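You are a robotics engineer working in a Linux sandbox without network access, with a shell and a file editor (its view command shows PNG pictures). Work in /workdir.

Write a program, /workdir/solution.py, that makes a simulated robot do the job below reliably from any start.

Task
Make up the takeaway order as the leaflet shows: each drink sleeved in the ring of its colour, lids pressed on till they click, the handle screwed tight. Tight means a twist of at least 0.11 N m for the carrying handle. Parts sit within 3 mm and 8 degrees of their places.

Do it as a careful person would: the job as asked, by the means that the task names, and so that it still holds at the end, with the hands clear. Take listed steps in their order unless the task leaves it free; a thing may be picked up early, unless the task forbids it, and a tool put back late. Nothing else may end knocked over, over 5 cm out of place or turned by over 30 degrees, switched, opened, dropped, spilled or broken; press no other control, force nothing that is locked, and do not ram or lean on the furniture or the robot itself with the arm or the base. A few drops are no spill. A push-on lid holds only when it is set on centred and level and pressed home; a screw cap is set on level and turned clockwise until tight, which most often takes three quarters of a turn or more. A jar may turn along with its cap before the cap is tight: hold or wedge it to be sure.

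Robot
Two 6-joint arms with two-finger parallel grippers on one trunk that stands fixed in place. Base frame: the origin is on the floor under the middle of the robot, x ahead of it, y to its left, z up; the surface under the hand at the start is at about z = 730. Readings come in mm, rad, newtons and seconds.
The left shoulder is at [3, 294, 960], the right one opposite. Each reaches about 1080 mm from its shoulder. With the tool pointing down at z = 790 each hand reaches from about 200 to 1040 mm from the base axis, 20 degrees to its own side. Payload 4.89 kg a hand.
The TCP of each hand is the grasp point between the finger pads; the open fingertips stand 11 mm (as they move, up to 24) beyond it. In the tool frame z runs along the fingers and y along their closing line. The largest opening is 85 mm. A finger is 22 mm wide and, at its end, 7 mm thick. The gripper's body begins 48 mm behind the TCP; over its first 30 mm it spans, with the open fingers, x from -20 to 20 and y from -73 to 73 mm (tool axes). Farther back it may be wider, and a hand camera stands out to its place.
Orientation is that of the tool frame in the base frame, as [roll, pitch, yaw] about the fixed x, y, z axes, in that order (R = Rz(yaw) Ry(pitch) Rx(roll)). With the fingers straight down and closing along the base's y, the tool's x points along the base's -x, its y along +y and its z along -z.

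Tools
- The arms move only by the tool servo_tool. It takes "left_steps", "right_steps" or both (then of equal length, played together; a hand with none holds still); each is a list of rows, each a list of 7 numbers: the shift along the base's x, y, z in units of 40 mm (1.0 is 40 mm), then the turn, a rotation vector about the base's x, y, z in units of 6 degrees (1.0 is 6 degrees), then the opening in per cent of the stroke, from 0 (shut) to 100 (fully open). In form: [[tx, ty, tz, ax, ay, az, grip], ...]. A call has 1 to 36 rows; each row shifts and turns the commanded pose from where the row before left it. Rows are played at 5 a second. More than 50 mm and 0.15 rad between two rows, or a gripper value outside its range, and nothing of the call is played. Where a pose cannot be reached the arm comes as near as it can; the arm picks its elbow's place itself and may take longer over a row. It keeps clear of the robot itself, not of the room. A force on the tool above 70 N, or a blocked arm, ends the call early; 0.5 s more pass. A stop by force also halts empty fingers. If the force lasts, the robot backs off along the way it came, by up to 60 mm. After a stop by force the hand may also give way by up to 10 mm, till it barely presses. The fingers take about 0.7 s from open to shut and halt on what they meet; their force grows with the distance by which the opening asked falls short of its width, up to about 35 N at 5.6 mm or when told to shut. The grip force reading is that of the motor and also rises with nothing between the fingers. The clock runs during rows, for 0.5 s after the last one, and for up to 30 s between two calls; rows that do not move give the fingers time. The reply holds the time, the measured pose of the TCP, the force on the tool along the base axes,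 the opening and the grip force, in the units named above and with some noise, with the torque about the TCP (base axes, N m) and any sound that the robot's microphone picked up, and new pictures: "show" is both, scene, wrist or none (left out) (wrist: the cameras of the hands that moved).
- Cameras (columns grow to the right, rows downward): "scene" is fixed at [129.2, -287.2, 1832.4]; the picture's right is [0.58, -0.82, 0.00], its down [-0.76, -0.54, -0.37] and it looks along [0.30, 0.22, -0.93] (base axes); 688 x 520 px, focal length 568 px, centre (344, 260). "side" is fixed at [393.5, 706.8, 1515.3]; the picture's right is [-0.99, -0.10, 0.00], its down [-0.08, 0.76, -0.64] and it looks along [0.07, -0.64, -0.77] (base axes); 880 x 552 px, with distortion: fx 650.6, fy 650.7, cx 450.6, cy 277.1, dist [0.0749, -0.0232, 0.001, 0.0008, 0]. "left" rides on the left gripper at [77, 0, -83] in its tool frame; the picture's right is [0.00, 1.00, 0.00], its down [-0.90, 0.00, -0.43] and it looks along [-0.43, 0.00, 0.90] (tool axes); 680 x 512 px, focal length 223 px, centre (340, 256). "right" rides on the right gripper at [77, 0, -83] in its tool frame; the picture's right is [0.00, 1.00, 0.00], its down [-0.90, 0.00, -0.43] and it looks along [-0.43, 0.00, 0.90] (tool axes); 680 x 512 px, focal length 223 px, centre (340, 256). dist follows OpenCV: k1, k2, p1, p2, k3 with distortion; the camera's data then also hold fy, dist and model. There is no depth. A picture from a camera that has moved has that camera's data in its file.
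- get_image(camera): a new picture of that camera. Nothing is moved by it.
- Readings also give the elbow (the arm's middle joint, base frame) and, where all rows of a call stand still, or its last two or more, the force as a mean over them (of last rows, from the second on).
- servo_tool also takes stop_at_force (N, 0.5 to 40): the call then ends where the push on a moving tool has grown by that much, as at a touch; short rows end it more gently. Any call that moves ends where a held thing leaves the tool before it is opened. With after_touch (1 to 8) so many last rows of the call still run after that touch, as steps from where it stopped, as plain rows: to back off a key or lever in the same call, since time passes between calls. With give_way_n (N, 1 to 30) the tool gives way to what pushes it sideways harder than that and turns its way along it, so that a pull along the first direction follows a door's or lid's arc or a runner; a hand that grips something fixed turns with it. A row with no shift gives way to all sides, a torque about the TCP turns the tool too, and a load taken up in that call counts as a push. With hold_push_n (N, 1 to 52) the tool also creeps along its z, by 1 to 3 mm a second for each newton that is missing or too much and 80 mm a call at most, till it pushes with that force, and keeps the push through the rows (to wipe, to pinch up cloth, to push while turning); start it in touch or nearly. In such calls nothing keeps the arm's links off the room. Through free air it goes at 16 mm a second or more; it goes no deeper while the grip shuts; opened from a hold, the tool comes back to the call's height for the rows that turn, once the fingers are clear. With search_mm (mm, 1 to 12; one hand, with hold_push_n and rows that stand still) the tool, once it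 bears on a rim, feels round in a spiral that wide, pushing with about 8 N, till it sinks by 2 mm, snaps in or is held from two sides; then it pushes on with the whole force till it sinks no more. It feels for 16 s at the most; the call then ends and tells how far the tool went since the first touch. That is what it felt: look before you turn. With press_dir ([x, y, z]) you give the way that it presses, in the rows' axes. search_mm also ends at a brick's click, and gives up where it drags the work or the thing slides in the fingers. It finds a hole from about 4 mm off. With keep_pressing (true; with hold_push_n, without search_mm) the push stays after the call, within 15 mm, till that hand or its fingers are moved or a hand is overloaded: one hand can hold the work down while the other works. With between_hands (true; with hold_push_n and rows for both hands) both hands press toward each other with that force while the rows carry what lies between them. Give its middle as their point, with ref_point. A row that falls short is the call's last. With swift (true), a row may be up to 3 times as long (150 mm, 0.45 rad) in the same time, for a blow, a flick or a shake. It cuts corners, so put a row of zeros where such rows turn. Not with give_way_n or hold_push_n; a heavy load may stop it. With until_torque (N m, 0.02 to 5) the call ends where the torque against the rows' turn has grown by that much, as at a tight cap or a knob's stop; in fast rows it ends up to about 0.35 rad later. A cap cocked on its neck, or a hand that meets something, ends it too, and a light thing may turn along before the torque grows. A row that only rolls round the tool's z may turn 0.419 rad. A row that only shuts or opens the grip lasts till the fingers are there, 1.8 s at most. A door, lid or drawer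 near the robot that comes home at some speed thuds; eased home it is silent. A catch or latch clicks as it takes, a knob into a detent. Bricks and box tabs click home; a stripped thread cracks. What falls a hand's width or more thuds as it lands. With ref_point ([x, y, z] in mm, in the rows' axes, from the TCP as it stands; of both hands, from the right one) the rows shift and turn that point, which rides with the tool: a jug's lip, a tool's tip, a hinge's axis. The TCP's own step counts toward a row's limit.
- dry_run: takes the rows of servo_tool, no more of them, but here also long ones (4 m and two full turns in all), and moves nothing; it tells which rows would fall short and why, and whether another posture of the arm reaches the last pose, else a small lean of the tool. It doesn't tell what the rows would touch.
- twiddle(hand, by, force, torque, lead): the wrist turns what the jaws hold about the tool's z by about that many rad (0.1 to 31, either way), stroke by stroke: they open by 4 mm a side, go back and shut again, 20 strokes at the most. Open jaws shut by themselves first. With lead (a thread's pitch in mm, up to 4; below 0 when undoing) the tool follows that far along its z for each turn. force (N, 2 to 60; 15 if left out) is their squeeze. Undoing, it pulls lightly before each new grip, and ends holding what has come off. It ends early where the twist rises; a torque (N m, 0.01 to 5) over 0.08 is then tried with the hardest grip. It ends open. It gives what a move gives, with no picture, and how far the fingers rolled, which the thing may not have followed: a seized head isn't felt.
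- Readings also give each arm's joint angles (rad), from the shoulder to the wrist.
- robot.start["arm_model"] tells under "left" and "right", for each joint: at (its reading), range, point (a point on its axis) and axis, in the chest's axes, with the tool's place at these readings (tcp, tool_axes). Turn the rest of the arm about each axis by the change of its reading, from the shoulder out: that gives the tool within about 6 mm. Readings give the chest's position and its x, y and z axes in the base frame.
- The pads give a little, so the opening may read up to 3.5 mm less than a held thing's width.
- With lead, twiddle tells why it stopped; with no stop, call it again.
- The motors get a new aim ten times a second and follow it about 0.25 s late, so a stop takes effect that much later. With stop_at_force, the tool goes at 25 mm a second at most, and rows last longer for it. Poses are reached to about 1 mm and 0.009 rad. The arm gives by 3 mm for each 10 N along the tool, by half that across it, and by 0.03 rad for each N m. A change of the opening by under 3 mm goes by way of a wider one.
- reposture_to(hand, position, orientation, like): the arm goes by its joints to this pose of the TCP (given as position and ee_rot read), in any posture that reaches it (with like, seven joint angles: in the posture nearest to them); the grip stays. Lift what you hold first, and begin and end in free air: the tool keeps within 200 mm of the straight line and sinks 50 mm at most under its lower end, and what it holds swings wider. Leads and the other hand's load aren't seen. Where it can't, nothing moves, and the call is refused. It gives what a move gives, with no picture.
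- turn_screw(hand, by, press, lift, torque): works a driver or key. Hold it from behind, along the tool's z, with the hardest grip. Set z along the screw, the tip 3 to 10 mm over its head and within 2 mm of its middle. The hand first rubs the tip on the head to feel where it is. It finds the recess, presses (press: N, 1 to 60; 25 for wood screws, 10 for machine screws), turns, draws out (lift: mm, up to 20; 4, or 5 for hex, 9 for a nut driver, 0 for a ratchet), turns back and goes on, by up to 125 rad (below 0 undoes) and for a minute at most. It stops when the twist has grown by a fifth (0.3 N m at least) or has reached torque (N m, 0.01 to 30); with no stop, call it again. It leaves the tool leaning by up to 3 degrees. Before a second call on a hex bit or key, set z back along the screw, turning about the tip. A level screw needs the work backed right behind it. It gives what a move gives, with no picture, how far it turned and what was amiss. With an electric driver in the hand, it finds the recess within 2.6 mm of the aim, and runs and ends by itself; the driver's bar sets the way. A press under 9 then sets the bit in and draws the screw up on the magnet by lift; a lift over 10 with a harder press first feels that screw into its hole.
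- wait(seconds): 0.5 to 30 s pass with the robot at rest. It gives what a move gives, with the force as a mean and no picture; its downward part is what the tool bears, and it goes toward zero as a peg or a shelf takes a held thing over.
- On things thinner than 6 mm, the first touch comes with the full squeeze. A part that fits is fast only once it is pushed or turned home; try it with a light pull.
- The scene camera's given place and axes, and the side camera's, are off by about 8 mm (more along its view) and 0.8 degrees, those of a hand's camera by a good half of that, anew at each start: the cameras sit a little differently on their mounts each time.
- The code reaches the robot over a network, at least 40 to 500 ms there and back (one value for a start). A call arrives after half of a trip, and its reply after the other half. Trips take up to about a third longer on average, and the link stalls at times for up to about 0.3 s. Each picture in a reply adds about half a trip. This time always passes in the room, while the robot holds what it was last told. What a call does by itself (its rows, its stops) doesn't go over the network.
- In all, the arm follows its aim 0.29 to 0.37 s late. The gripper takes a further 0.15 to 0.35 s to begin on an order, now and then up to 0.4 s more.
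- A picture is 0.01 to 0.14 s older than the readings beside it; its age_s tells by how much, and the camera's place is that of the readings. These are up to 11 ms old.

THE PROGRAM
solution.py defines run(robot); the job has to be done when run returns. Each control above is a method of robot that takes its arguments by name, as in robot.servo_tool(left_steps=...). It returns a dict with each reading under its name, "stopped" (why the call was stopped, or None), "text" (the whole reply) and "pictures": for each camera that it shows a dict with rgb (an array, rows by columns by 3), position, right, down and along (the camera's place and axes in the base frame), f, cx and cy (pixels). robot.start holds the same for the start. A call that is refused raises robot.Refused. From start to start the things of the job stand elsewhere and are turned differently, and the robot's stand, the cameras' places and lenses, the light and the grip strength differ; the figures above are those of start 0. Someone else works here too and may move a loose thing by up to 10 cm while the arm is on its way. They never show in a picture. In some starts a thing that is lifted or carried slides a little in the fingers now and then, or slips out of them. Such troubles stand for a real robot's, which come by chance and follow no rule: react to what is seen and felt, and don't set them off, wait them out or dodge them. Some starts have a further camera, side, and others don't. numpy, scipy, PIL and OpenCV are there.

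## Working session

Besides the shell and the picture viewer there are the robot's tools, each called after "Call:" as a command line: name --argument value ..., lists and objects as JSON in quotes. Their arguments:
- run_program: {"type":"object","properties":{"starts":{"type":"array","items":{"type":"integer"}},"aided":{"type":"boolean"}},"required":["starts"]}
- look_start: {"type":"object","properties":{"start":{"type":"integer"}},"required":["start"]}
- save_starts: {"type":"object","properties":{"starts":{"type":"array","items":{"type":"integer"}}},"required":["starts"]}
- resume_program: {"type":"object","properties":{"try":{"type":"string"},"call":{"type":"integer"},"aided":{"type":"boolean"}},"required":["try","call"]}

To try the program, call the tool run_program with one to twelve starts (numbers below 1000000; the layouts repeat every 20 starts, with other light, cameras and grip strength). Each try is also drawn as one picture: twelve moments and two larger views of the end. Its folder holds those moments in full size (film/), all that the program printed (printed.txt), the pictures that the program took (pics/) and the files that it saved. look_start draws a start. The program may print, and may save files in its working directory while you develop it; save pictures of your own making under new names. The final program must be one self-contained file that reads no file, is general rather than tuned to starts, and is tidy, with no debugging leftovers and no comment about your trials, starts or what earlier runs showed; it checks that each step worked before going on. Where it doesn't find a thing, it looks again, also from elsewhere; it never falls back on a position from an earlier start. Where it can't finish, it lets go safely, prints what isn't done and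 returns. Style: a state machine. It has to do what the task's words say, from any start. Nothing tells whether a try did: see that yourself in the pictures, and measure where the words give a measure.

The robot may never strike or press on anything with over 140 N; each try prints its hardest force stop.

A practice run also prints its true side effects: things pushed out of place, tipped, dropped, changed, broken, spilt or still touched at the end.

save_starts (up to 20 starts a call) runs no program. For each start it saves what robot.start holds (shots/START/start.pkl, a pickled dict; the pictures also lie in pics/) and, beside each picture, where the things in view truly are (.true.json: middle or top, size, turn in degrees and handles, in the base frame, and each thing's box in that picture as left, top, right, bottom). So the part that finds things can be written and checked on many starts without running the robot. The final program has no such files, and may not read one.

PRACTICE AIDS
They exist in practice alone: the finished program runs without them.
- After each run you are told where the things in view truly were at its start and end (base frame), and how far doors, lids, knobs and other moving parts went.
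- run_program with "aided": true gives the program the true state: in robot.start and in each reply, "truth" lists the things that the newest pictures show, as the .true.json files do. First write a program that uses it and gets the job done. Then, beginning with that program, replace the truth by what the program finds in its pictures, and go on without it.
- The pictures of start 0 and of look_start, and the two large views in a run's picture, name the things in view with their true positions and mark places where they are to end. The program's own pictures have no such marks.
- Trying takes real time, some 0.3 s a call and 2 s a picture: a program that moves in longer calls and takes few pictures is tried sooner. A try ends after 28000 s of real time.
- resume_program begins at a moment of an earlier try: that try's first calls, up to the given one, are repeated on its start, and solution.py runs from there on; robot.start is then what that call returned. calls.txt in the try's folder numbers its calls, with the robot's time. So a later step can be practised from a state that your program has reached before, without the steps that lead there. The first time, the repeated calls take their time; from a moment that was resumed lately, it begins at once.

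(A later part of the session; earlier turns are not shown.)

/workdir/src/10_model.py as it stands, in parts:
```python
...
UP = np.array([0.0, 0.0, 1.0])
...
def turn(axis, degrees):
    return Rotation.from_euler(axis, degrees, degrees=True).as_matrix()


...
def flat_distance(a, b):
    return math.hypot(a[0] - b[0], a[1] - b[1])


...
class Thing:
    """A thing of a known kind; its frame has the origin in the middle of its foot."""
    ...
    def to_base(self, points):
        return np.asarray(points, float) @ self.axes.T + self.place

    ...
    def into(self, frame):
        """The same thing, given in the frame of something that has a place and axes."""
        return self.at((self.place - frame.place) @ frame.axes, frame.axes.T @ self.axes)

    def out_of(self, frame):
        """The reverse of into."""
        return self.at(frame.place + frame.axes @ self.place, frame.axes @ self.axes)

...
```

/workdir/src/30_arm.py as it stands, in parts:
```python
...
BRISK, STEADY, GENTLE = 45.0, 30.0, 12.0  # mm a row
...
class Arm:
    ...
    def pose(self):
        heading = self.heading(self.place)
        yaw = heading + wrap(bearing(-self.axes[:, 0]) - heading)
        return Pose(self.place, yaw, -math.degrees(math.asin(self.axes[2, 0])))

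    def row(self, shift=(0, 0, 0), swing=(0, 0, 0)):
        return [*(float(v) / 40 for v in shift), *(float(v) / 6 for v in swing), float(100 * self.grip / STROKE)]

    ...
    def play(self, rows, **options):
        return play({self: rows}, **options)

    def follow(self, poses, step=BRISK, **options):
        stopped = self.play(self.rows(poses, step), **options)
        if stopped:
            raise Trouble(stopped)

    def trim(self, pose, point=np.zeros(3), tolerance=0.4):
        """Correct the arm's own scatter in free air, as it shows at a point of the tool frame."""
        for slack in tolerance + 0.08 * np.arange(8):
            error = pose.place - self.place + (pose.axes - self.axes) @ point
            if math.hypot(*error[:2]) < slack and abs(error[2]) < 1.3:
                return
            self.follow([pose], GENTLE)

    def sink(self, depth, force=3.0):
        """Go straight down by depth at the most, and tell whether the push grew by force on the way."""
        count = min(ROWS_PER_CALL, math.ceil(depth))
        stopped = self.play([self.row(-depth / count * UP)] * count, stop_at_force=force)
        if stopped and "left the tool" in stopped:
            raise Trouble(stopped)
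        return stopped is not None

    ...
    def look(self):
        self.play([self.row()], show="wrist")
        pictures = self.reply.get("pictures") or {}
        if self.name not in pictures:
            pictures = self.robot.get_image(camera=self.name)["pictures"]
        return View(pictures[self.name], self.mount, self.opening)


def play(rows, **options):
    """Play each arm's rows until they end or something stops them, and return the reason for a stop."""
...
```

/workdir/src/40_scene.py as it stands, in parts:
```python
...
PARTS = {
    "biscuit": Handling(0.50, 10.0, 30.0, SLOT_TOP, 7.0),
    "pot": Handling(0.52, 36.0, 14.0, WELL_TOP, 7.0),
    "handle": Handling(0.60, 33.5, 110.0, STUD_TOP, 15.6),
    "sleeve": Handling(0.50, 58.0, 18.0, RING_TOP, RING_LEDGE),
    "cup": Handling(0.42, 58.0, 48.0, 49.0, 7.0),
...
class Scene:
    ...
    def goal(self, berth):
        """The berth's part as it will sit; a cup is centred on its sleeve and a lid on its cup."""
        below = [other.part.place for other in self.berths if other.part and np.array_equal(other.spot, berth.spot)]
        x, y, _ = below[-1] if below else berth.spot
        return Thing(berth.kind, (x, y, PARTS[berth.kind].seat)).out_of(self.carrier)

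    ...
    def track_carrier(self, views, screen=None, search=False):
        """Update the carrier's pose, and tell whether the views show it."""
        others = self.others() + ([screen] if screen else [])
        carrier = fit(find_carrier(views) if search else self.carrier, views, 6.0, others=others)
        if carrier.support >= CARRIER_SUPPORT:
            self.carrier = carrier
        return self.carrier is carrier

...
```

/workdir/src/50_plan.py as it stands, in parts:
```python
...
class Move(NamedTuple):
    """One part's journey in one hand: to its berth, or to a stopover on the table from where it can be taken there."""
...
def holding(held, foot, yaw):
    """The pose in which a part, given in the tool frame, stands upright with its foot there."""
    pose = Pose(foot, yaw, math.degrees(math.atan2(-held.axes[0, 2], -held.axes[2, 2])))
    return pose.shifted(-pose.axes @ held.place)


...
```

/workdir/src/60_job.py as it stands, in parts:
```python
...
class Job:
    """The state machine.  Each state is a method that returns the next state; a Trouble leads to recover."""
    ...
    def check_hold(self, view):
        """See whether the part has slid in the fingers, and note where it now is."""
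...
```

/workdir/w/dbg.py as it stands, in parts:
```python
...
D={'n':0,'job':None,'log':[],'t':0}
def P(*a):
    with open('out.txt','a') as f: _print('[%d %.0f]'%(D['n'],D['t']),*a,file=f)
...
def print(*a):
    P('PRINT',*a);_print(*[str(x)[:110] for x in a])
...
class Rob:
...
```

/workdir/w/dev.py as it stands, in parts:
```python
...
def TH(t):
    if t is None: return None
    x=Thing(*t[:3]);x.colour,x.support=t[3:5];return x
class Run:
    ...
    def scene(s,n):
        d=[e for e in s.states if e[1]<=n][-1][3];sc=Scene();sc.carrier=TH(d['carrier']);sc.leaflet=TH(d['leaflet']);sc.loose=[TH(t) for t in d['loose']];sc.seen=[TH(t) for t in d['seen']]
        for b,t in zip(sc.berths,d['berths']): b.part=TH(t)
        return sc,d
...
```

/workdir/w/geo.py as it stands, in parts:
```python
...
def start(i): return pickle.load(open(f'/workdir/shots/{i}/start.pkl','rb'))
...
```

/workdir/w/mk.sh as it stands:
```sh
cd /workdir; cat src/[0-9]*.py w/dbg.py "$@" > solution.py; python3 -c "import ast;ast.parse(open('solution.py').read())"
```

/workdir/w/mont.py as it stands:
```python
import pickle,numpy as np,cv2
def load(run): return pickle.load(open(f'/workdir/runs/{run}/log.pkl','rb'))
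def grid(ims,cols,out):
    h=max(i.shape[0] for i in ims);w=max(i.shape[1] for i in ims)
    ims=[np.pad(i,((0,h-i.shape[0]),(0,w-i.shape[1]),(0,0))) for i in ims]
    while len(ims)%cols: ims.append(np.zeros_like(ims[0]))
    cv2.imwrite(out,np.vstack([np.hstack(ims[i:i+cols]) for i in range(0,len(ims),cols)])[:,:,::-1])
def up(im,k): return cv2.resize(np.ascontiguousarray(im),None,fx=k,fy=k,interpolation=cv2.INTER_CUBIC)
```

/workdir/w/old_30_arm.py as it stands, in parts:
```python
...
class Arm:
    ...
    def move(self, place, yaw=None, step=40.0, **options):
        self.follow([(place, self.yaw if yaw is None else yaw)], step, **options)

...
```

View /workdir/w/a.png

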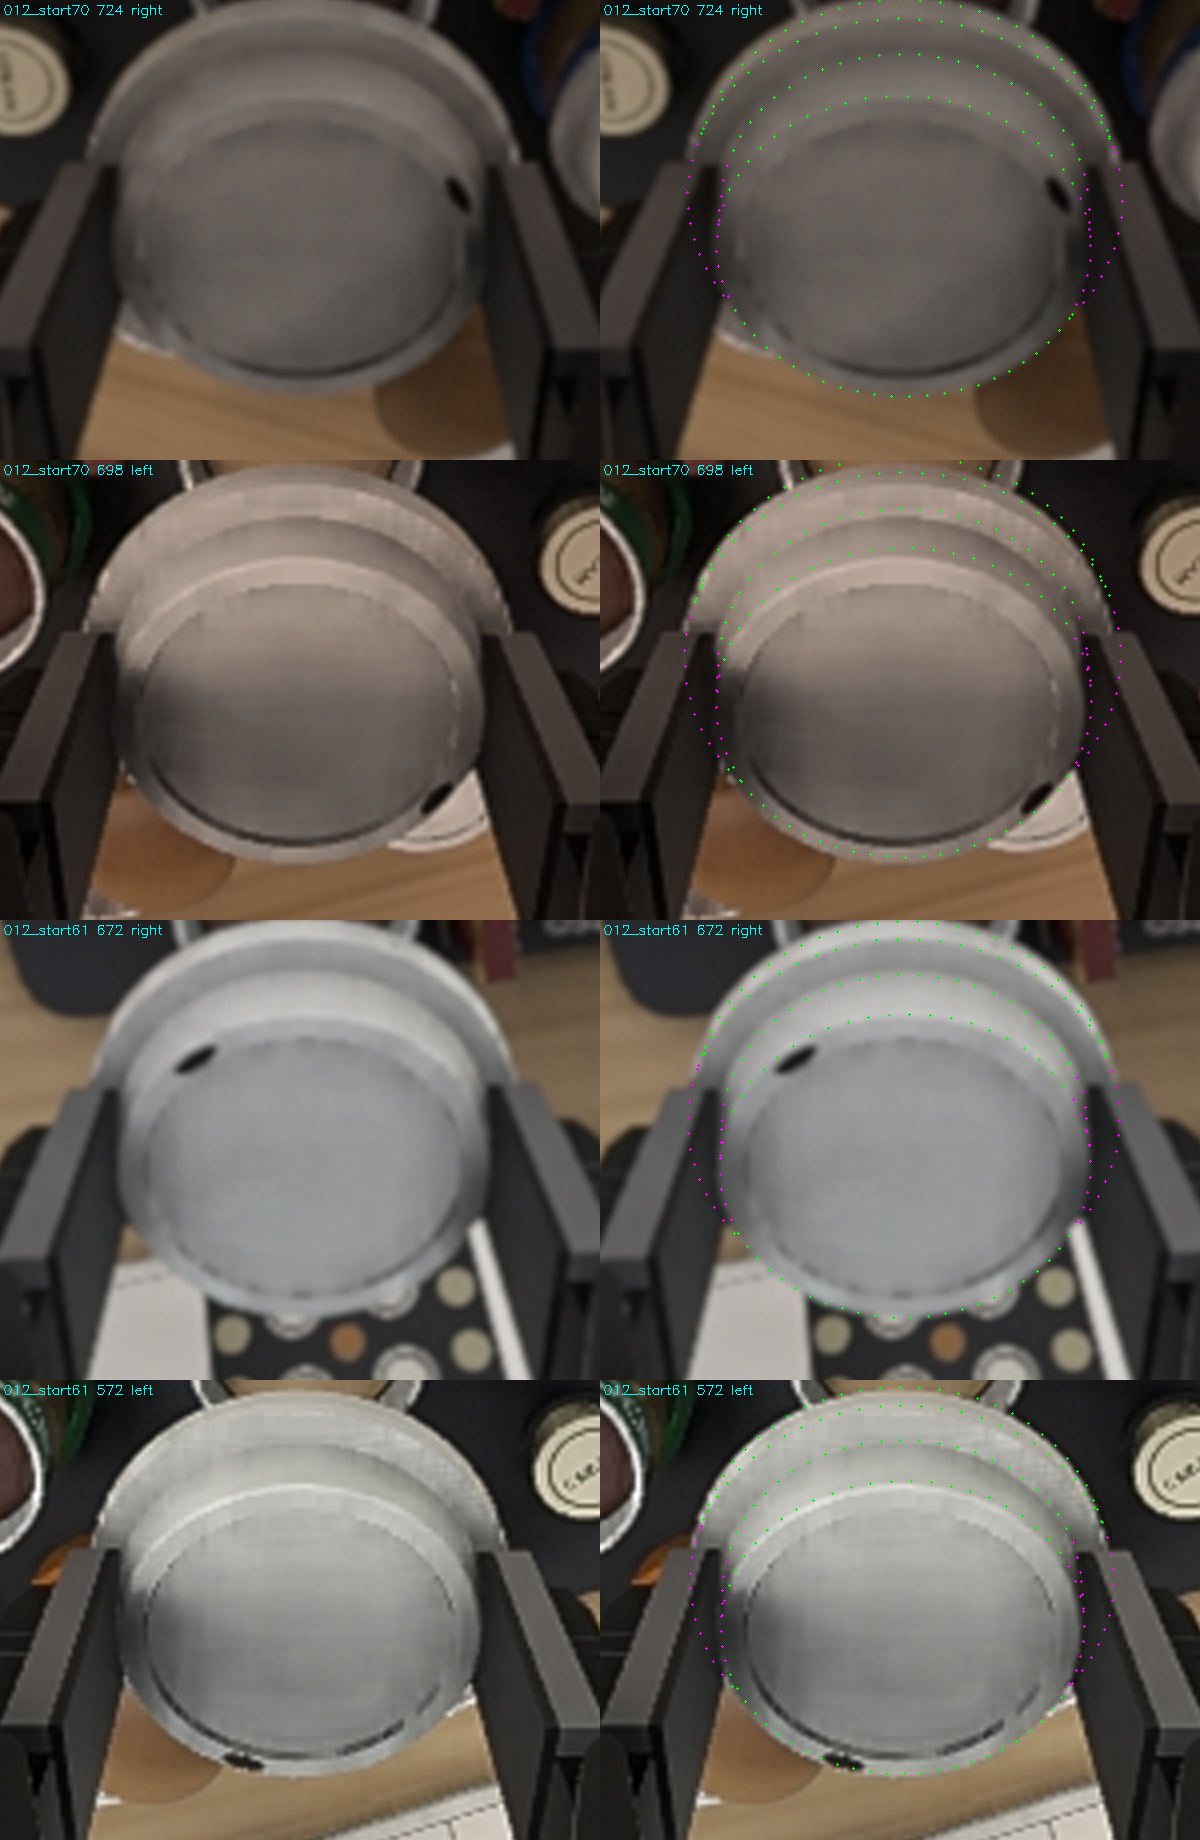

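```bash
cd /workdir; f(){ awk -v a=$2 -v b=$3 '{n=substr($1,2)+0; if(n>=a && n<=b) print}' runs/012_start$1/out.txt | grep -vE "track_carrier|plan yaw" | sed 's/   */ /g; s/ hand): touch;//' | cut -c1-120; }; f 70 400 431; f 70 482 538; f 78 404 456
```

```text
[401 824] approach cup/green [828.2 -6.1 730. ] yaw 0.0 tilt 0.0 sup 0.89 d [-0.9 -0.4 0. ] w 76.5
[401 824] approach done [827.4 -8.8 844.9] yaw 19 pitch -0 w 76.5 0.0 
[407 834] take done [827.8 -5.3 827.6] yaw 19 pitch -0 w 56.2 37.2 foot 30.5
[409 840] check_hold cup/green [628.7 -39.6 892.8] yaw -177.2 tilt 0.7 sup 0.72 d [ 2. -0.2 -0.5] w 56.2
[409 840] check_hold cup/green [628.4 -38.5 892.3] yaw -177.2 tilt 0.2 sup 0.62 d [0.9 0. 0. ] w 56.2
[409 840] carry done [628.2 -38.4 959.4] yaw 93 pitch -0 w 56.2 37.2 foot 162.8
[411 843] check_hold cup/green [627.1 -36. 793.3] yaw -177.2 tilt 0.2 sup 0.80 d [ 0.1 -0.1 -0.5] w 56.2
[420 859] stop row 29 (right hand): touch [627. -36.2 812. ] [-0.6, 0.3, 0.6] [0.01, -0.02, 0.0] 56.2
[422 861] check_hold cup/green [628.3 -35.2 792.3] yaw -177.2 tilt 0.2 sup 0.78 d [ 0.4 -0.2 -0.5] w 56.2
[424 870] stop row 34 (right hand): touch [624.7 -36.5 803.9] [1.0, 0.1, 0.5] [-0.04, -0.01, 0.02] 56.2
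[424 870] insert done [624.7 -36.5 803.9] yaw 93 pitch 0 w 56.2 36.9 foot 7.3
[426 874] release done [625.1 -36.9 848.5] yaw 93 pitch 0 w 64.5 0.0 
[427 875] sight cup [624.8 -35.7 737.4] yaw -89.6 tilt 0.9 sup 0.89 d [-0.5 -0.4 7.4] w 64.5
[427 875] verify done [624.9 -36.6 848.5] yaw 93 pitch 0 w 64.5 0.0 
[427 875] ===== right cup/red [ 732. -327.8 730. ] yaw 0.0 tilt 0.0 sup 0.65 -> cup at the red ring None
[429 881] approach cup/red [ 730.5 -327.8 730. ] yaw 0.0 tilt 0.0 sup 0.83 d [-1.5 -0.1 0. ] w 76.2
[429 881] approach done [ 731.1 -327.2 842.8] yaw -3 pitch -0 w 76.2 0.2 
[483 992] ===== left cup/blue [515.1 287.1 730. ] yaw 0.0 tilt 0.0 sup 0.90 -> cup at the blue ring None
[485 997] approach cup/blue [514.8 287.4 730. ] yaw 0.0 tilt 0.0 sup 0.93 d [-0.2 0.2 0. ] w 76.4
[485 997] approach done [516. 288.2 843.3] yaw 0 pitch -0 w 76.4 0.1 
[489 1004] take done [514.3 287. 827.9] yaw 0 pitch -0 w 56.3 33.7 foot 31.0
[491 1010] check_hold cup/blue [624. 66.2 893.2] yaw -0.3 tilt 0.1 sup 0.82 d [-1.1 -0.2 -0.9] w 56.3
[491 1010] carry done [624.3 67.3 959.2] yaw -90 pitch -0 w 56.3 33.3 foot 162.3
[493 1014] check_hold cup/blue [623.4 62.4 792.1] yaw -0.3 tilt 0.1 sup 0.87 d [-0.7 -0.3 -0.9] w 56.3
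[497 1024] stop row 29 (left [624.8 67. 812.4] [0.4, -0.4, 0.0] [-0.04, -0.03, 0.03] 56.3
[499 1026] check_hold cup/blue [622. 60.8 790.9] yaw -0.3 tilt 0.9 sup 0.71 d [-2.8 -0.3 2.2] w 56.3
[499 1026] check_hold cup/blue [621.2 63.1 793.1] yaw -0.3 tilt 0.3 sup 0.79 d [-0.5 -1.1 0. ] w 56.3
[505 1038] stop row 28 (left [624.2 67.2 812.4] [0.1, 0.1, 0.4] [-0.07, -0.02, 0.0] 56.3
[507 1041] check_hold cup/blue [623.8 63.3 791.4] yaw -0.3 tilt 0.6 sup 0.78 d [-1.9 -0.3 1.6] w 56.3
[507 1041] check_hold cup/blue [623.4 64.7 793. ] yaw -0.3 tilt 0.1 sup 0.81 d [-0.6 -0.8 0. ] w 56.3
[509 1048] stop row 28 (left [624.4 65.9 813.2] [1.2, 0.6, -0.4] [0.07, -0.05, 0.02] 56.3
[511 1051] check_hold cup/blue [621.4 63.8 790.5] yaw 0.1 tilt 0.9 sup 0.73 d [-2.5 -0.6 1.5] w 56.3
[511 1051] check_hold cup/blue [621.1 65.5 792. ] yaw 0.1 tilt 0.1 sup 0.76 d [-0.9 -0.9 0. ] w 56.3
[513 1059] stop row 30 (left [623.8 67.7 812.3] [0.2, 0.0, 0.4] [-0.02, 0.02, -0.03] 56.3
[515 1061] check_hold cup/blue [624.4 63.9 790.3] yaw -0.4 tilt 0.6 sup 0.77 d [-1.9 -0.4 1.5] w 56.3
[515 1061] check_hold cup/blue [624. 65.2 791.8] yaw -0.4 tilt 0.3 sup 0.80 d [-0.5 -0.9 0. ] w 56.3
[519 1071] stop row 27 (left [625.4 65.9 812.8] [-0.4, 0.7, -0.2] [0.02, -0.03, 0.0] 56.3
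[521 1074] check_hold cup/blue [622.3 64.1 791. ] yaw -0.4 tilt 0.6 sup 0.72 d [-1.7 -0.3 1.3] w 56.3
[521 1074] check_hold cup/blue [621.9 65.4 792.3] yaw -0.4 tilt 0.3 sup 0.81 d [-0.4 -0.7 0. ] w 56.3
[527 1086] stop row 27 (left [623.2 67. 816. ] [1.3, 0.6, 0.0] [0.02, -0.03, 0.02] 56.3
[529 1088] check_hold cup/blue [623. 63.6 792.6] yaw -0.1 tilt 0.7 sup 0.73 d [-1.7 -0.6 1.5] w 56.3
[529 1088] check_hold cup/blue [622.6 64.9 794.1] yaw -0.1 tilt 0.2 sup 0.81 d [-0.4 -1. 0. ] w 56.3
[532 1096] stop row 23 (left [623.5 64.6 818.3] [1.5, 1.3, -1.6] [0.06, -0.05, 0.03] 56.3
[534 1098] check_hold cup/blue [622.9 65.2 792.6] yaw -0.4 tilt 0.5 sup 0.72 d [-1.7 -0.5 1.4] w 56.3
[534 1098] check_hold cup/blue [622.5 66.5 794. ] yaw -0.4 tilt 0.3 sup 0.81 d [-0.4 -0.9 0. ] w 56.3
[538 1109] stop row 29 (left [625. 67.2 812.4] [-0.8, 0.0, 0.1] [-0.01, 0.03, 0.01] 56.3
[538 1109] PRINT In insert: the cup does not go in
[405 841] approach cup/blue [850.6 350.2 730. ] yaw 0.0 tilt 0.0 sup 0.96 d [-0.2 0.5 0. ] w 76.0
[405 841] approach done [850. 351.9 842.1] yaw 5 pitch 0 w 76.0 0.1 
[409 848] take done [850.6 349.7 827.6] yaw 4 pitch 0 w 57.0 18.0 foot 30.1
[411 854] check_hold cup/blue [695.9 134.5 892.2] yaw -2.7 tilt 0.2 sup 0.90 d [ 0.5 -0.7 -0.7] w 57.0
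[411 854] carry done [696.7 134.1 959. ] yaw -93 pitch -0 w 57.0 17.7 foot 161.5
[413 857] check_hold cup/blue [695.4 134. 793.1] yaw -2.7 tilt 0.7 sup 0.81 d [-0.7 -0.5 -0.3] w 57.0
[416 865] stop row 30 (left [696.4 133.6 811.5] [-0.1, -0.3, -0.6] [-0.02, -0.03, 0.01] 57.0
[418 867] check_hold cup/blue [696.1 133.5 792.2] yaw -2.7 tilt 0.4 sup 0.78 d [-0.7 -0.2 0.2] w 57.0
[421 876] stop row 29 (left [696.8 133.7 811.5] [-0.9, 0.1, 0.2] [-0.03, 0.02, -0.02] 57.0
[423 878] check_hold cup/blue [696. 133.9 792.7] yaw -2.7 tilt 0.5 sup 0.77 d [-0.6 -0.5 0.6] w 57.0
[429 889] stop row 30 (left [696.2 132.5 811.8] [0.1, -0.3, 0.0] [-0.02, 0.0, -0.01] 56.5
[431 891] check_hold cup/blue [696. 132.8 791.8] yaw -2.7 tilt 0.5 sup 0.76 d [-0.7 -0.4 0.3] w 56.5
[433 899] stop row 29 (left [696.5 136. 811.9] [0.4, -0.3, 0.6] [0.0, -0.01, -0.01] 56.5
[435 901] check_hold cup/blue [695.3 133.8 793.7] yaw -2.7 tilt 0.7 sup 0.77 d [-1.2 -0.4 0.2] w 56.5
[437 908] stop row 29 (left [697.5 133. 811.2] [0.2, -0.4, 0.1] [-0.04, -0.01, -0.02] 56.5
[439 911] check_hold cup/blue [695.2 134.1 791.9] yaw -2.7 tilt 0.6 sup 0.73 d [-1.4 -0.5 0.1] w 56.5
[444 921] stop row 30 (left [695.8 134. 811.6] [0.7, -0.1, -0.4] [-0.05, 0.0, -0.01] 56.5
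[446 923] check_hold cup/blue [694.9 132.6 792.4] yaw -2.7 tilt 0.8 sup 0.77 d [-1.6 -0.5 -0. ] w 56.5
[449 931] stop row 29 (left [696.9 131.2 811.8] [0.3, 0.8, 0.3] [-0.06, 0.01, -0.01] 56.5
[451 933] check_hold cup/blue [694.2 133.3 792.8] yaw -2.7 tilt 0.8 sup 0.74 d [-1.2 -0.4 -0.1] w 56.5
[455 943] stop row 29 (left [697.5 135.8 811.9] [-0.5, 0.3, 0.3] [0.0, -0.01, 0.02] 56.5
[455 943] PRINT In insert: the cup does not go in
```

```bash
cd /workdir/w; cat > t11.py <<'E'
from dev import *
kind=sys.argv[1]
for r in sys.argv[2:]:
    R=Run(r);print('==',r)
    for i,e in enumerate(R.states):
        if e[2]!='insert' or e[3]['held'][0]!=kind: continue
        n0=e[1];n1=R.states[i+1][1];held=TH(e[3]['held']);name=e[3]['arm'];sc,d=R.scene(n1);b=sc.berths[d['move'][1]]
        out=[]
        for n in range(n0,n1+1):
            c=R.calls[n]
            if c[2].get('stop_at_force') and c[3].get('stopped'):
                c=c[3]
                class A: place=np.array(c[name+'_position']);axes=Rotation.from_euler('xyz',c[name+'_ee_rot']).as_matrix()
                f=held.out_of(A).into(sc.carrier);out.append('(%.1f %.1f %.1f)'%tuple(f.place-b.spot))
        fin=[f for f in R.fits if f[2]=='sight' and f[1]>n1 and f[1]<n1+8]
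        print(n0,name[0],b.name[-11:],'goal',np.round(sc.goal(b).into(sc.carrier).place-b.spot,1)[:2],' '.join(out),'END',fin and np.round(TH(fin[0][5]).into(sc.carrier).place-b.spot,1))
E
python3 t11.py cup 012_start61 012_start63 012_start69 012_start70 012_start71 012_start78
```

```text
== 012_start61
356 r  green ring goal [0.7 0.8] (0.3 0.6 7.4) END [ 0.1 -0.5  7.8]
373 r he red ring goal [ 0.6 -0.9] (-1.0 -1.6 15.0) (2.0 -1.0 14.8) (-0.4 -0.2 7.3) END [ 0.2 -0.8  7.6]
405 l e blue ring goal [0.  1.3] (-1.2 3.2 14.9) (1.3 2.4 15.0) (3.4 1.0 15.0) (-0.9 1.7 14.4) (0.6 1.6 7.4) END [1.4 0.8 7.2]
454 l orange ring goal [0.4 1.5] (0.8 2.3 15.0) (-0.5 1.0 7.1) END [0.7 1.1 7.3]
== 012_start63
448 r  green ring goal [-0.3  1. ] (-0.2 0.7 7.2) END [-1.2  1.5  7.6]
468 r he red ring goal [ 0.9 -1. ] (0.3 -0.6 7.1) END [ 0.1 -0.1  7.6]
488 l e blue ring goal [ 0.7 -0.5] (0.4 -0.2 6.9) END [ 0.6 -0.7  7.6]
507 l orange ring goal [-1.5 -0. ] (-1.3 0.6 7.2) END [-0.3  0.3  7.4]
== 012_start69
325 l orange ring goal [-0.8  0.1] (-0.2 1.1 7.1) END [-0.7  0.6  7.5]
346 r  green ring goal [1.2 0.1] (0.4 -0.9 14.9) (0.3 1.0 14.5) (3.7 -1.0 15.4) (-0.7 0.1 7.4) END [-0.8 -0.9  7.3]
379 r he red ring goal [ 0.5 -0.3] (0.6 -0.2 6.8) END [-0.4 -0.2  7.4]
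411 l e blue ring goal [ 0.8 -0.2] (0.6 -0.2 7.0) END [ 1.  -1.   7.4]
== 012_start70
409 r  green ring goal [0.2 1.3] (0.5 1.8 15.4) (0.8 -0.5 7.3) END [-0.5 -0.4  7.4]
464 r he red ring goal [0.7 0.1] (0.8 -1.4 15.3) (0.4 0.7 7.7) END [-1.4  1.7  7. ]
491 l e blue ring goal [ 1.5 -0.5] (1.2 0.6 15.5) (0.6 -0.6 15.5) (1.8 -0.0 16.3) (0.4 -0.4 15.4) (2.2 1.2 15.9) (0.6 -1.4 19.1) (3.1 -0.5 21.4) (0.8 0.6 15.5) END []
579 l e blue ring goal [ 1.5 -0.5] (2.1 1.0 15.0) (1.3 -0.5 15.0) (1.4 -1.0 15.1) (2.2 -0.9 17.5) (0.7 -2.1 14.8) (-0.7 0.3 7.2) END [1.2 0.4 7.8]
633 l orange ring goal [-0.4 -0.8] (-0.6 -2.1 15.1) (-0.4 -0.3 6.8) END [0.9 0.9 8. ]
== 012_start71
354 l orange ring goal [-0.3  0.5] (-0.7 -0.2 7.1) END [-0.1  1.   7.5]
406 l e blue ring goal [ 1.3 -0.1] (2.9 1.0 15.1) (-0.1 0.8 7.2) END [0.5 1.  7.7]
429 r  green ring goal [-0.2  1.2] (2.4 1.2 16.1) (0.6 1.5 8.5) END [ 0.3 -0.7  6.9]
475 r he red ring goal [-0.5  0.3] (-0.6 -0.9 6.9) END [ 0.1 -0.7  7.5]
== 012_start78
305 l orange ring goal [-0.8  0.2] (-0.2 1.0 7.2) END [-0.7  0.5  7.7]
321 r  green ring goal [-1. -0.] (-0.5 0.6 7.0) END [-1.4 -0.1  7.4]
354 l he red ring goal [ 0.6 -0.6] (0.9 -0.3 6.8) END [ 0.  -0.8  7.5]
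411 l e blue ring goal [-0.5 -0.5] (0.1 -0.4 14.0) (-0.1 -0.2 14.0) (1.2 -0.7 14.3) (-2.4 -0.5 14.4) (0.6 0.6 13.7) (-0.3 -1.2 14.1) (2.2 0.7 14.3) (-2.1 0.5 14.4) END []
495 l e blue ring goal [-0.5 -0.5] (-0.9 -0.3 7.2) END [-0.3  0.   7.6]
```

```bash
cd /workdir/w; for k in biscuit pot handle sleeve; do echo $k; python3 t11.py $k 012_start61 012_start63 012_start69 012_start70 012_start71 012_start78 | sed 's/goal \[[^]]*\]//' | awk '/==/{printf "%s\n",$2;next} {n=gsub(/\(/,"("); if(n>1 || "'$k'"=="biscuit") print}'; done 2>&1 | cut -c1-200
```

```text
biscuit
012_start61
51 l t in slot 2  (-0.8 -0.1 6.8) END [-0.9 -0.4  7. ]
71 l t in slot 1  (0.7 0.4 17.8) (0.5 -0.2 7.0) END [ 0.9 -0.3  7. ]
804 l t in slot 2  (-0.5 -0.1 18.1) (0.2 -0.3 12.0) (-1.0 0.1 19.8) (-0.2 -0.9 12.2) (-1.3 1.5 21.4) (0.4 1.1 21.4) (0.1 5.0 21.3) (-0.3 -2.3 21.2) END []
894 l t in slot 2  (-0.2 0.4 11.2) (1.4 0.1 21.0) (-0.5 0.9 20.9) (-0.2 -1.2 20.1) (-0.6 -0.3 11.2) (0.9 0.3 15.3) (-0.1 3.2 21.1) (-0.2 -2.8 21.0) END []
987 l t in slot 2  (0.6 -0.8 17.4) (-0.9 0.5 20.0) (1.0 2.2 20.7) (-0.3 -2.1 20.7) (-2.0 0.5 20.7) (0.6 0.7 19.5) (0.3 2.2 20.7) (0.8 -2.6 20.7) END []
1079 l t in slot 2  (-0.4 -0.9 10.3) END [-0.2 -0.7  7. ]
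012_start63
51 l t in slot 2  (0.5 -1.0 7.1) END [-0.8 -0.6  7. ]
71 l t in slot 1  (0.1 -1.4 11.0) (0.5 1.2 20.9) (0.9 1.1 20.9) (0.4 -1.3 16.1) (-1.4 -1.0 21.0) (1.2 0.1 15.2) (-1.2 2.6 20.9) (-0.6 -3.0 21.1) END []
166 l t in slot 1  (0.8 0.5 7.2) END [ 0.3 -0.5  7. ]
012_start69
50 l t in slot 2  (-0.6 0.1 7.0) END [0.7 0.3 7. ]
67 l t in slot 1  (-0.0 0.4 6.5) END [0.3 0.  7. ]
012_start70
51 l t in slot 2  (0.9 0.1 20.8) (-0.6 -0.1 13.3) (0.5 0.6 20.6) (-0.8 -1.9 20.4) (-1.5 -0.4 7.1) END [-1.6 -0.1  7. ]
97 l t in slot 1  (-0.4 0.9 20.0) (-1.0 0.2 6.8) END [-0.3 -0.4  7. ]
012_start71
50 r t in slot 2  (-0.3 -1.0 6.9) END [ 0.9 -0.9  7. ]
69 r t in slot 1  (0.7 -0.3 10.0) END [ 0.  -0.4  7. ]
012_start78
50 l t in slot 2  (-0.1 0.3 6.8) END [0.1 0.3 7. ]
71 l t in slot 1  (0.1 0.3 7.0) END [0.4 0.  7. ]
pot
012_start61
012_start63
012_start69
012_start70
012_start71
012_start78
handle
012_start61
012_start63
012_start69
012_start70
216 r rewed tight  (-1.9 4.6 24.2) (-2.5 3.8 24.2) (1.1 0.1 16.0) END []
012_start71
012_start78
sleeve
012_start61
012_start63
012_start69
012_start70
012_start71
012_start78
```

```bash
cd /workdir; head -5 runs/012_start78/calls.txt | cut -c1-200; wc -l runs/012_start78/calls.txt; sed -n '408,416p' runs/012_start78/calls.txt | cut -c1-160; sed -n '68,74p' runs/012_start63/calls.txt | cut -c1-160; awk '{n=substr($1,2)+0; if(n>=60 && n<=76) print}' runs/012_start63/out.txt | cut -c1-140
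```

```text
1 1.5 s servo_tool
2 2.4 s servo_tool
3 5.0 s servo_tool
4 5.9 s servo_tool
5 6.9 s servo_tool
618 runs/012_start78/calls.txt
408 847.0 s servo_tool
409 848.3 s servo_tool
410 853.3 s servo_tool
411 854.2 s servo_tool
412 855.8 s servo_tool
413 856.7 s servo_tool
414 857.8 s servo_tool
415 858.7 s servo_tool
416 865.3 s servo_tool
68 142.7 s servo_tool
69 144.1 s servo_tool
70 148.2 s servo_tool
71 149.2 s servo_tool
72 150.9 s servo_tool
73 151.9 s servo_tool
74 153.2 s servo_tool
[60 126] release done [486.1  35.6 837.1] yaw -3 pitch 0 w 17.4 0.1 
[61 127]    sight biscuit [485.9  38.2 737. ] yaw -92.5 tilt 0.0 sup 0.64 d [-0.8 -0.6  7. ] w 17.4
[61 127] verify done [486.3  35.5 837.2] yaw -3 pitch 0 w 17.4 0.1 
[61 127] ===== left biscuit [353.6 -27.  735. ] yaw 73.5 tilt 0.0 sup 0.83 -> biscuit in slot 1 None
[61 127]    plan yaw -16 pitch -0 room 92.0 reach 393
[65 137]    approach biscuit [353.4 -26.9 735. ] yaw 72.8 tilt 0.0 sup 0.87 d [-0.2  0.1  0. ] w 27.4
[65 137] approach done [351.3 -28.7 833.4] yaw -17 pitch -0 w 27.4 0.0 
[69 144] take done [353.6 -25.9 818.9] yaw -17 pitch -0 w 10.0 37.3 foot 35.0
[69 144]    plan yaw -3 pitch 0 room 13.0 reach 239
[71 149]    track_carrier carrier [556.   33.5 730. ] yaw -93.1 tilt 0.0 sup 0.98 d [-0.4 -0.2  0. ] w 10.0
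[71 149] carry done [625.9  30.6 931.1] yaw -4 pitch 0 w 10.0 36.7 foot 147.2
[73 152]    track_carrier carrier [556.   33.7 730. ] yaw -93.1 tilt 0.0 sup 0.97 d [0.1 0.3 0. ] w 10.0
[76 158]    stop row 16 (left hand): touch; [624.8  30.4 794.9] [0.1, -0.7, 1.0] [-0.03, -0.01, -0.01] 10.0
```

```bash
cd /workdir/w; cat > mkres.py <<'E'
# usage: mkres.py out.py run:call ...   -> embeds job states for resume experiments
from dev import *
import base64,zlib
S={}
for a in sys.argv[2:]:
    r,n=a.split(':');R=Run(r);n=int(n);e=[e for e in R.states if e[1]<=n][-1]
    S[round(R.calls[n][3]['clock'])]=(e[2],e[3]);print(a,e[1],e[2])
open(sys.argv[1],'w').write('''

import base64,zlib
SAVED=pickle.loads(zlib.decompress(base64.b64decode(%r)))
def TH(t):
    if t is None: return None
    x=Thing(*t[:3]);x.colour,x.support=t[3:5];return x
MODEL=%r
def restore(robot):
    robot.start.setdefault('arm_model',MODEL)
    j=D['job']=Job(Rob(robot));name,d=SAVED[min(SAVED,key=lambda t:abs(t-robot.start['clock']))];sc=j.scene
    for a,g in zip(j.arms,d['grips']): a.mount[:]=d['mounts'][a.name];a.grip=g
    j.arm=[a for a in j.arms if a.name==d['arm']][0];j.calibrated=True
    sc.carrier=TH(d['carrier']);sc.leaflet=TH(d['leaflet']);sc.loose=[TH(t) for t in d['loose']];sc.seen=[TH(t) for t in d['seen']]
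    for b,t in zip(sc.berths,d['berths']): b.part=TH(t)
    j.held=TH(d['held'])
    if d['move']:
        p=TH(d['move'][0]);p=([q for q in sc.loose if flat_distance(q.place,p.place)<.01]+[p])[0]
        j.move=Move(j.arm,p,sc.berths[d['move'][1]],TH(d['move'][2]))
    return j,name
def run(robot):
    try: experiment(*restore(robot))
    except Exception: P(traceback.format_exc());raise
    finally: pickle.dump(D['log'],open('log.pkl','wb'))
'''%(base64.b64encode(zlib.compress(pickle.dumps(S))),pickle.load(open(glob.glob('/workdir/shots/0/start.pkl')[0],'rb'))['arm_model']))
E
python3 mkres.py res.py 012_start78:411 012_start63:71 012_start61:483
cat > e1.py <<'E'
def experiment(j,name):
    arm,sc,b=j.arm,j.scene,j.move.berth;yaw=arm.pose.yaw;drop=PARTS[b.kind].entry-PARTS[b.kind].seat
    offs={'cup':[(0,0),(1.5,0),(-2.5,0),(0,2),(2.5,-2)],'biscuit':[(0,0),(0,1.5),(0,-2),(2.5,0),(-2,2)],'lid':[(0,0)]}[b.kind]
    for off in offs:
        arm.follow([holding(j.held,sc.goal(b).place+(drop+14)*UP,yaw)],GENTLE)
        v=arm.look();sc.track_carrier([v],screen=j.held.out_of(arm));h=j.held;j.check_hold(v);j.held=h
        goal=sc.carrier.to_base(b.spot+PARTS[b.kind].seat*UP) if b.kind!='lid' else sc.goal(b).place
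        above=holding(j.held,goal+turn('z',yaw)@[*off,drop+3],yaw);arm.follow([above],GENTLE);arm.trim(above,j.held.place)
        arm.sink(drop+9)
        rel=lambda:(j.held.out_of(arm).place-goal)@turn('z',yaw)
        P('OFF',off,'touch',rel())
        if b.kind=='lid':
            arm.sink(8,12);P('press',rel());break
        t=D['t'];arm.play([arm.row()]*3,hold_push_n=3.0,search_mm=4.0)
        P('SEARCH',rel(),'%.1fs'%(D['t']-t),arm.reply[arm.name+'_contact_force'],arm.reply[arm.name+'_moment'],[l for l in arm.reply['text'].split('\n') if not l.startswith(('left_','right_','chest','clock'))])
    if b.kind!='lid':
        arm.follow([holding(j.held,sc.goal(b).place+(drop+14)*UP,yaw)],GENTLE)
        v=arm.look();sc.track_carrier([v],screen=j.held.out_of(arm));j.check_hold(v)
E
sh mk.sh w/res.py w/e1.py
```

```text
012_start78:411 411 insert
012_start63:71 71 insert
012_start61:483 483 insert
```

Call:
resume_program --try "012_start63" --call 71

```text
start 63: the program ran to its end; ended at 260 s after 37 calls; force stops 0; side effects: order biscuit is still touched; picture: runs/013_start63/film.png
truly, at the start (base frame, mm): cup carrier middle [556.0, 33.0, 742.0], turned -93.0 degrees; cup sleeve middle [449.0, 253.0, 747.0], turned 143.0 degrees; espresso cup middle [643.0, -326.0, 763.0], turned -89.0 degrees; cream pot middle [345.0, 305.0, 742.0], turned -171.0 degrees; cup sleeve middle [732.0, -331.0, 747.0], turned -53.0 degrees; decaf cup middle [611.0, 326.0, 763.0], turned -14.0 degrees; cream pot middle [580.0, -437.0, 742.0], turned -159.0 degrees; cup sleeve middle [367.0, 466.0, 747.0], turned -25.0 degrees; macchiato cup middle [516.0, 381.0, 763.0], turned 102.0 degrees; cream pot middle [570.0, 241.0, 742.0], turned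 108.0 degrees; cup sleeve middle [484.0, -320.0, 747.0], turned 82.0 degrees; mocha cup middle [621.0, -202.0, 763.0], turned -71.0 degrees; cream pot middle [456.0, -398.0, 742.0], turned -70.0 degrees; wrapped biscuit middle [377.0, 50.0, 761.0], turned -106.0 degrees; wrapped biscuit middle [354.0, -27.0, 761.0], turned -106.0 degrees; sip lid middle [764.0, 368.0, 738.0], turned 167.0 degrees
truly, at the end (base frame, mm): cup carrier middle [558.0, 32.0, 742.0], turned -94.0 degrees; cup sleeve middle [449.0, 253.0, 747.0], turned 143.0 degrees; espresso cup middle [643.0, -326.0, 763.0], turned -89.0 degrees; cream pot middle [345.0, 305.0, 742.0], turned -171.0 degrees; cup sleeve middle [732.0, -331.0, 747.0], turned -53.0 degrees; decaf cup middle [611.0, 326.0, 763.0], turned -14.0 degrees; cream pot middle [580.0, -437.0, 742.0], turned -159.0 degrees; cup sleeve middle [367.0, 466.0, 747.0], turned -25.0 degrees; macchiato cup middle [516.0, 381.0, 763.0], turned 102.0 degrees; cream pot middle [570.0, 241.0, 742.0], turned 108.0 degrees; cup sleeve middle [484.0, -320.0, 747.0], turned 82.0 degrees; mocha cup middle [621.0, -202.0, 763.0], turned -71.0 degrees; cream pot middle [456.0, -398.0, 742.0], turned -70.0 degrees; wrapped biscuit middle [489.0, 36.0, 763.0], turned -94.0 degrees; wrapped biscuit middle [628.0, 27.0, 792.0], turned -94.0 degrees; sip lid middle [764.0, 368.0, 738.0], turned 167.0 degrees
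```

Call:
resume_program --try "012_start78" --call 411

```text
start 78: the program ran to its end; ended at 975 s after 36 calls; force stops 0; side effects: order cup is still touched; picture: runs/014_start78/film.png
truly, at the start (base frame, mm): cup carrier middle [743.0, 78.0, 742.0], turned -92.0 degrees; cup sleeve middle [752.0, 570.0, 747.0], turned -134.0 degrees; espresso cup middle [942.0, -200.0, 763.0], turned -46.0 degrees; cream pot middle [713.0, 279.0, 742.0], turned 65.0 degrees; cup sleeve middle [576.0, -430.0, 747.0], turned -13.0 degrees; decaf cup middle [848.0, 291.0, 763.0], turned -150.0 degrees; cream pot middle [752.0, -131.0, 742.0], turned 78.0 degrees; cup sleeve middle [744.0, 459.0, 747.0], turned -180.0 degrees; macchiato cup middle [943.0, 451.0, 763.0], turned 71.0 degrees; cream pot middle [626.0, 366.0, 742.0], turned 95.0 degrees; cup sleeve middle [845.0, -167.0, 747.0], turned -71.0 degrees; mocha cup middle [650.0, -133.0, 763.0], turned 61.0 degrees; cream pot middle [986.0, -316.0, 742.0], turned 148.0 degrees; wrapped biscuit middle [578.0, 188.0, 761.0], turned -94.0 degrees; wrapped biscuit middle [572.0, 109.0, 761.0], turned -94.0 degrees; sip lid middle [543.0, 372.0, 738.0], turned 58.0 degrees
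truly, at the end (base frame, mm): cup carrier middle [743.0, 79.0, 742.0], turned -92.0 degrees; cup sleeve middle [792.0, 129.0, 762.0], turned 112.0 degrees; espresso cup middle [792.0, 129.0, 770.0], turned 65.0 degrees; cream pot middle [779.0, 200.0, 749.0], turned -11.0 degrees; cup sleeve middle [693.0, 30.0, 762.0], turned 94.0 degrees; decaf cup middle [789.0, 26.0, 770.0], turned 121.0 degrees; cream pot middle [706.0, -41.0, 749.0], turned 163.0 degrees; cup sleeve middle [698.0, 133.0, 763.0], turned 37.0 degrees; macchiato cup middle [694.0, 133.0, 831.0], turned 73.0 degrees; cream pot middle [715.0, 202.0, 749.0], turned 142.0 degrees; cup sleeve middle [789.0, 26.0, 762.0], turned -172.0 degrees; mocha cup middle [693.0, 30.0, 770.0], turned 137.0 degrees; cream pot middle [770.0, -44.0, 749.0], turned -142.0 degrees; wrapped biscuit middle [814.0, 77.0, 763.0], turned -92.0 degrees; wrapped biscuit middle [674.0, 82.0, 763.0], turned -92.0 degrees; sip lid middle [543.0, 372.0, 738.0], turned 58.0 degrees
```

Call:
resume_program --try "012_start61" --call 483

```text
start 61: the program ran to its end; ended at 975 s after 8 calls; force stops 0; side effects: order lid is still touched; picture: runs/015_start61/film.png
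truly, at the start (base frame, mm): cup carrier middle [660.0, 25.0, 742.0], turned -91.0 degrees; cup sleeve middle [823.0, 504.0, 747.0], turned 78.0 degrees; espresso cup middle [625.0, -318.0, 763.0], turned 134.0 degrees; cream pot middle [649.0, 254.0, 742.0], turned -163.0 degrees; cup sleeve middle [554.0, -197.0, 747.0], turned 42.0 degrees; decaf cup middle [763.0, 288.0, 763.0], turned 11.0 degrees; cream pot middle [747.0, -173.0, 742.0], turned -18.0 degrees; cup sleeve middle [636.0, 398.0, 747.0], turned -29.0 degrees; macchiato cup middle [562.0, 237.0, 763.0], turned -148.0 degrees; cream pot middle [555.0, 382.0, 742.0], turned 105.0 degrees; cup sleeve middle [794.0, -282.0, 747.0], turned -102.0 degrees; mocha cup middle [457.0, -113.0, 763.0], turned -134.0 degrees; cream pot middle [444.0, -244.0, 742.0], turned -57.0 degrees; wrapped biscuit middle [505.0, 117.0, 761.0], turned -118.0 degrees; wrapped biscuit middle [468.0, 46.0, 761.0], turned -118.0 degrees; sip lid middle [461.0, 278.0, 738.0], turned 68.0 degrees
truly, at the end (base frame, mm): cup carrier middle [660.0, 26.0, 742.0], turned -91.0 degrees; cup sleeve middle [708.0, 77.0, 762.0], turned -34.0 degrees; espresso cup middle [708.0, 77.0, 770.0], turned -136.0 degrees; cream pot middle [694.0, 147.0, 749.0], turned 113.0 degrees; cup sleeve middle [611.0, -26.0, 762.0], turned 130.0 degrees; decaf cup middle [707.0, -27.0, 770.0], turned -79.0 degrees; cream pot middle [689.0, -96.0, 749.0], turned 54.0 degrees; cup sleeve middle [613.0, 78.0, 762.0], turned 47.0 degrees; macchiato cup middle [613.0, 78.0, 770.0], turned 126.0 degrees; cream pot middle [630.0, 149.0, 749.0], turned 135.0 degrees; cup sleeve middle [708.0, -28.0, 762.0], turned -17.0 degrees; mocha cup middle [611.0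, -26.0, 770.0], turned -67.0 degrees; cream pot middle [626.0, -96.0, 749.0], turned -135.0 degrees; wrapped biscuit middle [730.0, 24.0, 763.0], turned -91.0 degrees; wrapped biscuit middle [590.0, 27.0, 763.0], turned -91.0 degrees; sip lid middle [613.0, 77.0, 807.0], turned 50.0 degrees
```

```bash
cd /workdir; for r in 013_start63 014_start78 015_start61; do echo == $r; grep -v "stop row" runs/$r/out.txt | sed 's/   */ /g' | cut -c1-420; done
```

```text
== 013_start63
[2 153] track_carrier carrier [556. 33.7 730. ] yaw -93.1 tilt 0.0 sup 0.97 d [0. 0.2 0. ] w 10.1
[5 159] OFF (0, 0) touch [-0.8 0. 3.1]
[6 177] SEARCH [-1. -1.2 0. ] 17.9s [-4.0, 3.3, 4.8] [0.16, 0.13, 0.06] ["left joints allow a turn about the tool's z of: [3.316, -2.618]", 'the left tool went since the first touch: [0.3, -1.9, 0.0]']
[8 180] track_carrier carrier [556.7 32.6 730. ] yaw -93.5 tilt 0.0 sup 0.97 d [ 0.7 -1.1 0. ] w 10.1
[14 187] OFF (0, 1.5) touch [ 0.1 0.4 10. ]
[15 209] SEARCH [-0.6 0.4 0.1] 21.6s [-5.3, 4.2, 3.3] [0.15, 0.16, -0.02] ["left joints allow a turn about the tool's z of: [3.316, -2.618]", 'the left tool went since the first touch: [-0.4, -0.6, 0.1]']
[17 211] track_carrier carrier [557.6 32.3 730. ] yaw -93.5 tilt 0.0 sup 0.97 d [ 0.9 -0.3 0. ] w 10.1
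[23 221] OFF (0, -2) touch [-0.1 -1.4 0.1]
[24 233] SEARCH [-0.7 -1.4 0.2] 12.2s [1.2, 0.3, 0.5] [0.01, -0.04, 0.0] ["left joints allow a turn about the tool's z of: [3.316, -2.618]", 'the left tool went since the first touch: [-0.1, 0.5, 0.2]', 'stopped in row 3 (left hand): it sank and bears again, or is held from two sides; the commanded pose is now the measured one']
[26 235] track_carrier carrier [557.8 32.4 730. ] yaw -93.5 tilt 0.0 sup 0.97 d [0.3 0. 0. ] w 10.1
[29 239] OFF (2.5, 0) touch [ 2. -1.9 14. ]
[30 246] SEARCH [ 0.6 -0.5 -0.1] 6.4s [0.6, 0.9, 0.7] [0.0, -0.03, 0.02] ["left joints allow a turn about the tool's z of: [3.316, -2.618]", 'the left tool went since the first touch: [-1.4, 1.4, -14.0]', 'stopped in row 3 (left hand): it sank and bears again, or is held from two sides; the commanded pose is now the measured one']
[32 248] track_carrier carrier [557.8 32.4 730. ] yaw -93.5 tilt 0.0 sup 0.97 d [-0. 0.1 0. ] w 10.1
[34 251] OFF (-2, 2) touch [-2.8 1.4 14.2]
[35 258] SEARCH [-0.3 0.1 0. ] 6.4s [0.1, 0.2, 0.3] [0.0, 0.04, 0.02] ["left joints allow a turn about the tool's z of: [3.316, -2.618]", 'the left tool went since the first touch: [2.2, -1.4, -13.9]', 'stopped in row 3 (left hand): it sank and bears again, or is held from two sides; the commanded pose is now the measured one']
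[37 260] track_carrier carrier [557.8 32.4 730. ] yaw -93.5 tilt 0.0 sup 0.97 d [-0. -0. 0.] w 10.1
== 014_start78
[2 858] track_carrier carrier [742.9 79.7 730. ] yaw -92.1 tilt 0.0 sup 0.89 d [ 0. -0.3 0. ] w 56.8
[2 858] check_hold cup/blue [693.8 134.1 793.1] yaw -2.7 tilt 0.4 sup 0.87 d [-0.2 -0.6 -0.4] w 56.8
[7 869] OFF (0, 0) touch [-0.7 0.5 -0.2]
[8 886] SEARCH [ 1.7 1.6 -1.4] 17.4s [6.4, -0.4, 1.9] [0.0, -0.32, -0.02] ["left joints allow a turn about the tool's z of: [1.571, -4.363]", 'the left tool went since the first touch: [-0.2, -2.2, -1.2]']
[10 889] track_carrier carrier [742.5 79.7 730. ] yaw -92.1 tilt 0.0 sup 0.86 d [-0.4 0. 0. ] w 56.2
[10 889] check_hold cup/blue [692.3 134.6 793.2] yaw -2.5 tilt 0.8 sup 0.71 d [ 0.2 -0.5 -1.1] w 56.2
[12 898] OFF (1.5, 0) touch [ 1.4 1.2 -1.5]
[13 915] SEARCH [ 2.1 1.5 -2.3] 17.3s [-0.1, 0.7, 2.3] [-0.03, -0.05, 0.01] ["left joints allow a turn about the tool's z of: [1.571, -4.363]", 'the left tool went since the first touch: [1.1, -1.1, -0.7]']
[15 918] track_carrier carrier [742.6 79.6 730. ] yaw -92.1 tilt 0.0 sup 0.86 d [ 0. -0.1 0. ] w 56.2
[15 918] check_hold cup/blue [695.2 133. 794. ] yaw -2.8 tilt 0.3 sup 0.62 d [-0. -0.5 -1.7] w 56.2
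[17 925] OFF (-2.5, 0) touch [-2.8 0.1 13.1]
[18 928] SEARCH [-1.7 1.2 4.3] 3.4s [0.5, -1.0, 0.7] [0.0, -0.07, -0.02] ["left joints allow a turn about the tool's z of: [1.571, -4.363]", 'the left tool went since the first touch: [0.6, -0.3, -6.3]', 'stopped in row 3 (left hand): it sank and bears again, or is held from two sides; the commanded pose is now the measured one']
[20 931] track_carrier carrier [742.7 79.5 730. ] yaw -92.1 tilt 0.0 sup 0.86 d [ 0.1 -0.1 0. ] w 56.2
[20 931] check_hold cup/blue [696.1 133.1 795.4] yaw -2.8 tilt 0.1 sup 0.72 d [-0.4 -0.5 -2.3] w 56.2
[20 931] check_hold cup/blue [696.2 132.7 793.1] yaw -2.8 tilt 0.1 sup 0.45 d [-0.9 -0.3 -0. ] w 56.2
[26 944] OFF (0, 2) touch [ 0.5 2.3 -2.9]
[27 958] SEARCH [-1.8 2.4 -3.8] 14.4s [-0.4, -0.7, 1.2] [-0.01, 0.02, 0.01] ["left joints allow a turn about the tool's z of: [1.571, -4.363]", 'the left tool went since the first touch: [0.8, 2.1, -1.1]', 'stopped in row 3 (left hand): it sank and bears again, or is held from two sides; the commanded pose is now the measured one']
[29 961] track_carrier carrier [742.4 79.7 730. ] yaw -92.1 tilt 0.0 sup 0.86 d [-0.2 0.3 0. ] w 56.2
[29 961] check_hold cup/blue [695.4 132.8 797.3] yaw -2.5 tilt 0.7 sup 0.73 d [-1.3 -0.7 -4.1] w 56.2
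[29 961] check_hold cup/blue [696.2 134.2 793.2] yaw -2.5 tilt 0.3 sup 0.27 d [ 0.1 -0. 0. ] w 56.2
[33 966] OFF (2.5, -2) touch [ 3. -2.1 36.4]
[34 973] SEARCH [ 2.6 -3.9 22.7] 7.0s [0.5, 0.9, 0.3] [0.05, -0.06, -0.02] ["left joints allow a turn about the tool's z of: [1.571, -4.363]", 'the left tool went since the first touch: [-1.6, 0.6, -13.7]', 'stopped in row 3 (left hand): it sank and bears again, or is held from two sides; the commanded pose is now the measured one']
[36 975] track_carrier carrier [742.5 79.6 730. ] yaw -92.1 tilt 0.0 sup 0.88 d [ 0.1 -0.2 0. ] w 56.2
[36 975] check_hold cup/blue [694.8 133.2 797.9] yaw -2.5 tilt 0.8 sup 0.57 d [-1.8 -0.9 -5.1] w 56.2
[36 975] check_hold cup/blue [695.7 135.3 792.8] yaw -2.5 tilt 0.3 sup 0.35 d [ 0.3 -0.1 0. ] w 56.2
== 015_start61
[2 967] track_carrier carrier [659.5 25.4 730. ] yaw -91.0 tilt 0.0 sup 0.89 d [-0.1 0.1 0. ] w 53.0
[2 967] check_hold lid [616.2 76.3 814.2] yaw 70.1 tilt 0.4 sup 0.84 d [ 0.6 -0.5 -0.3] w 53.0
[7 973] OFF (0, 0) touch [-0. 0.2 4.1]
[8 975] heard snap
[8 975] press [-0.3 0.4 0. ]
```

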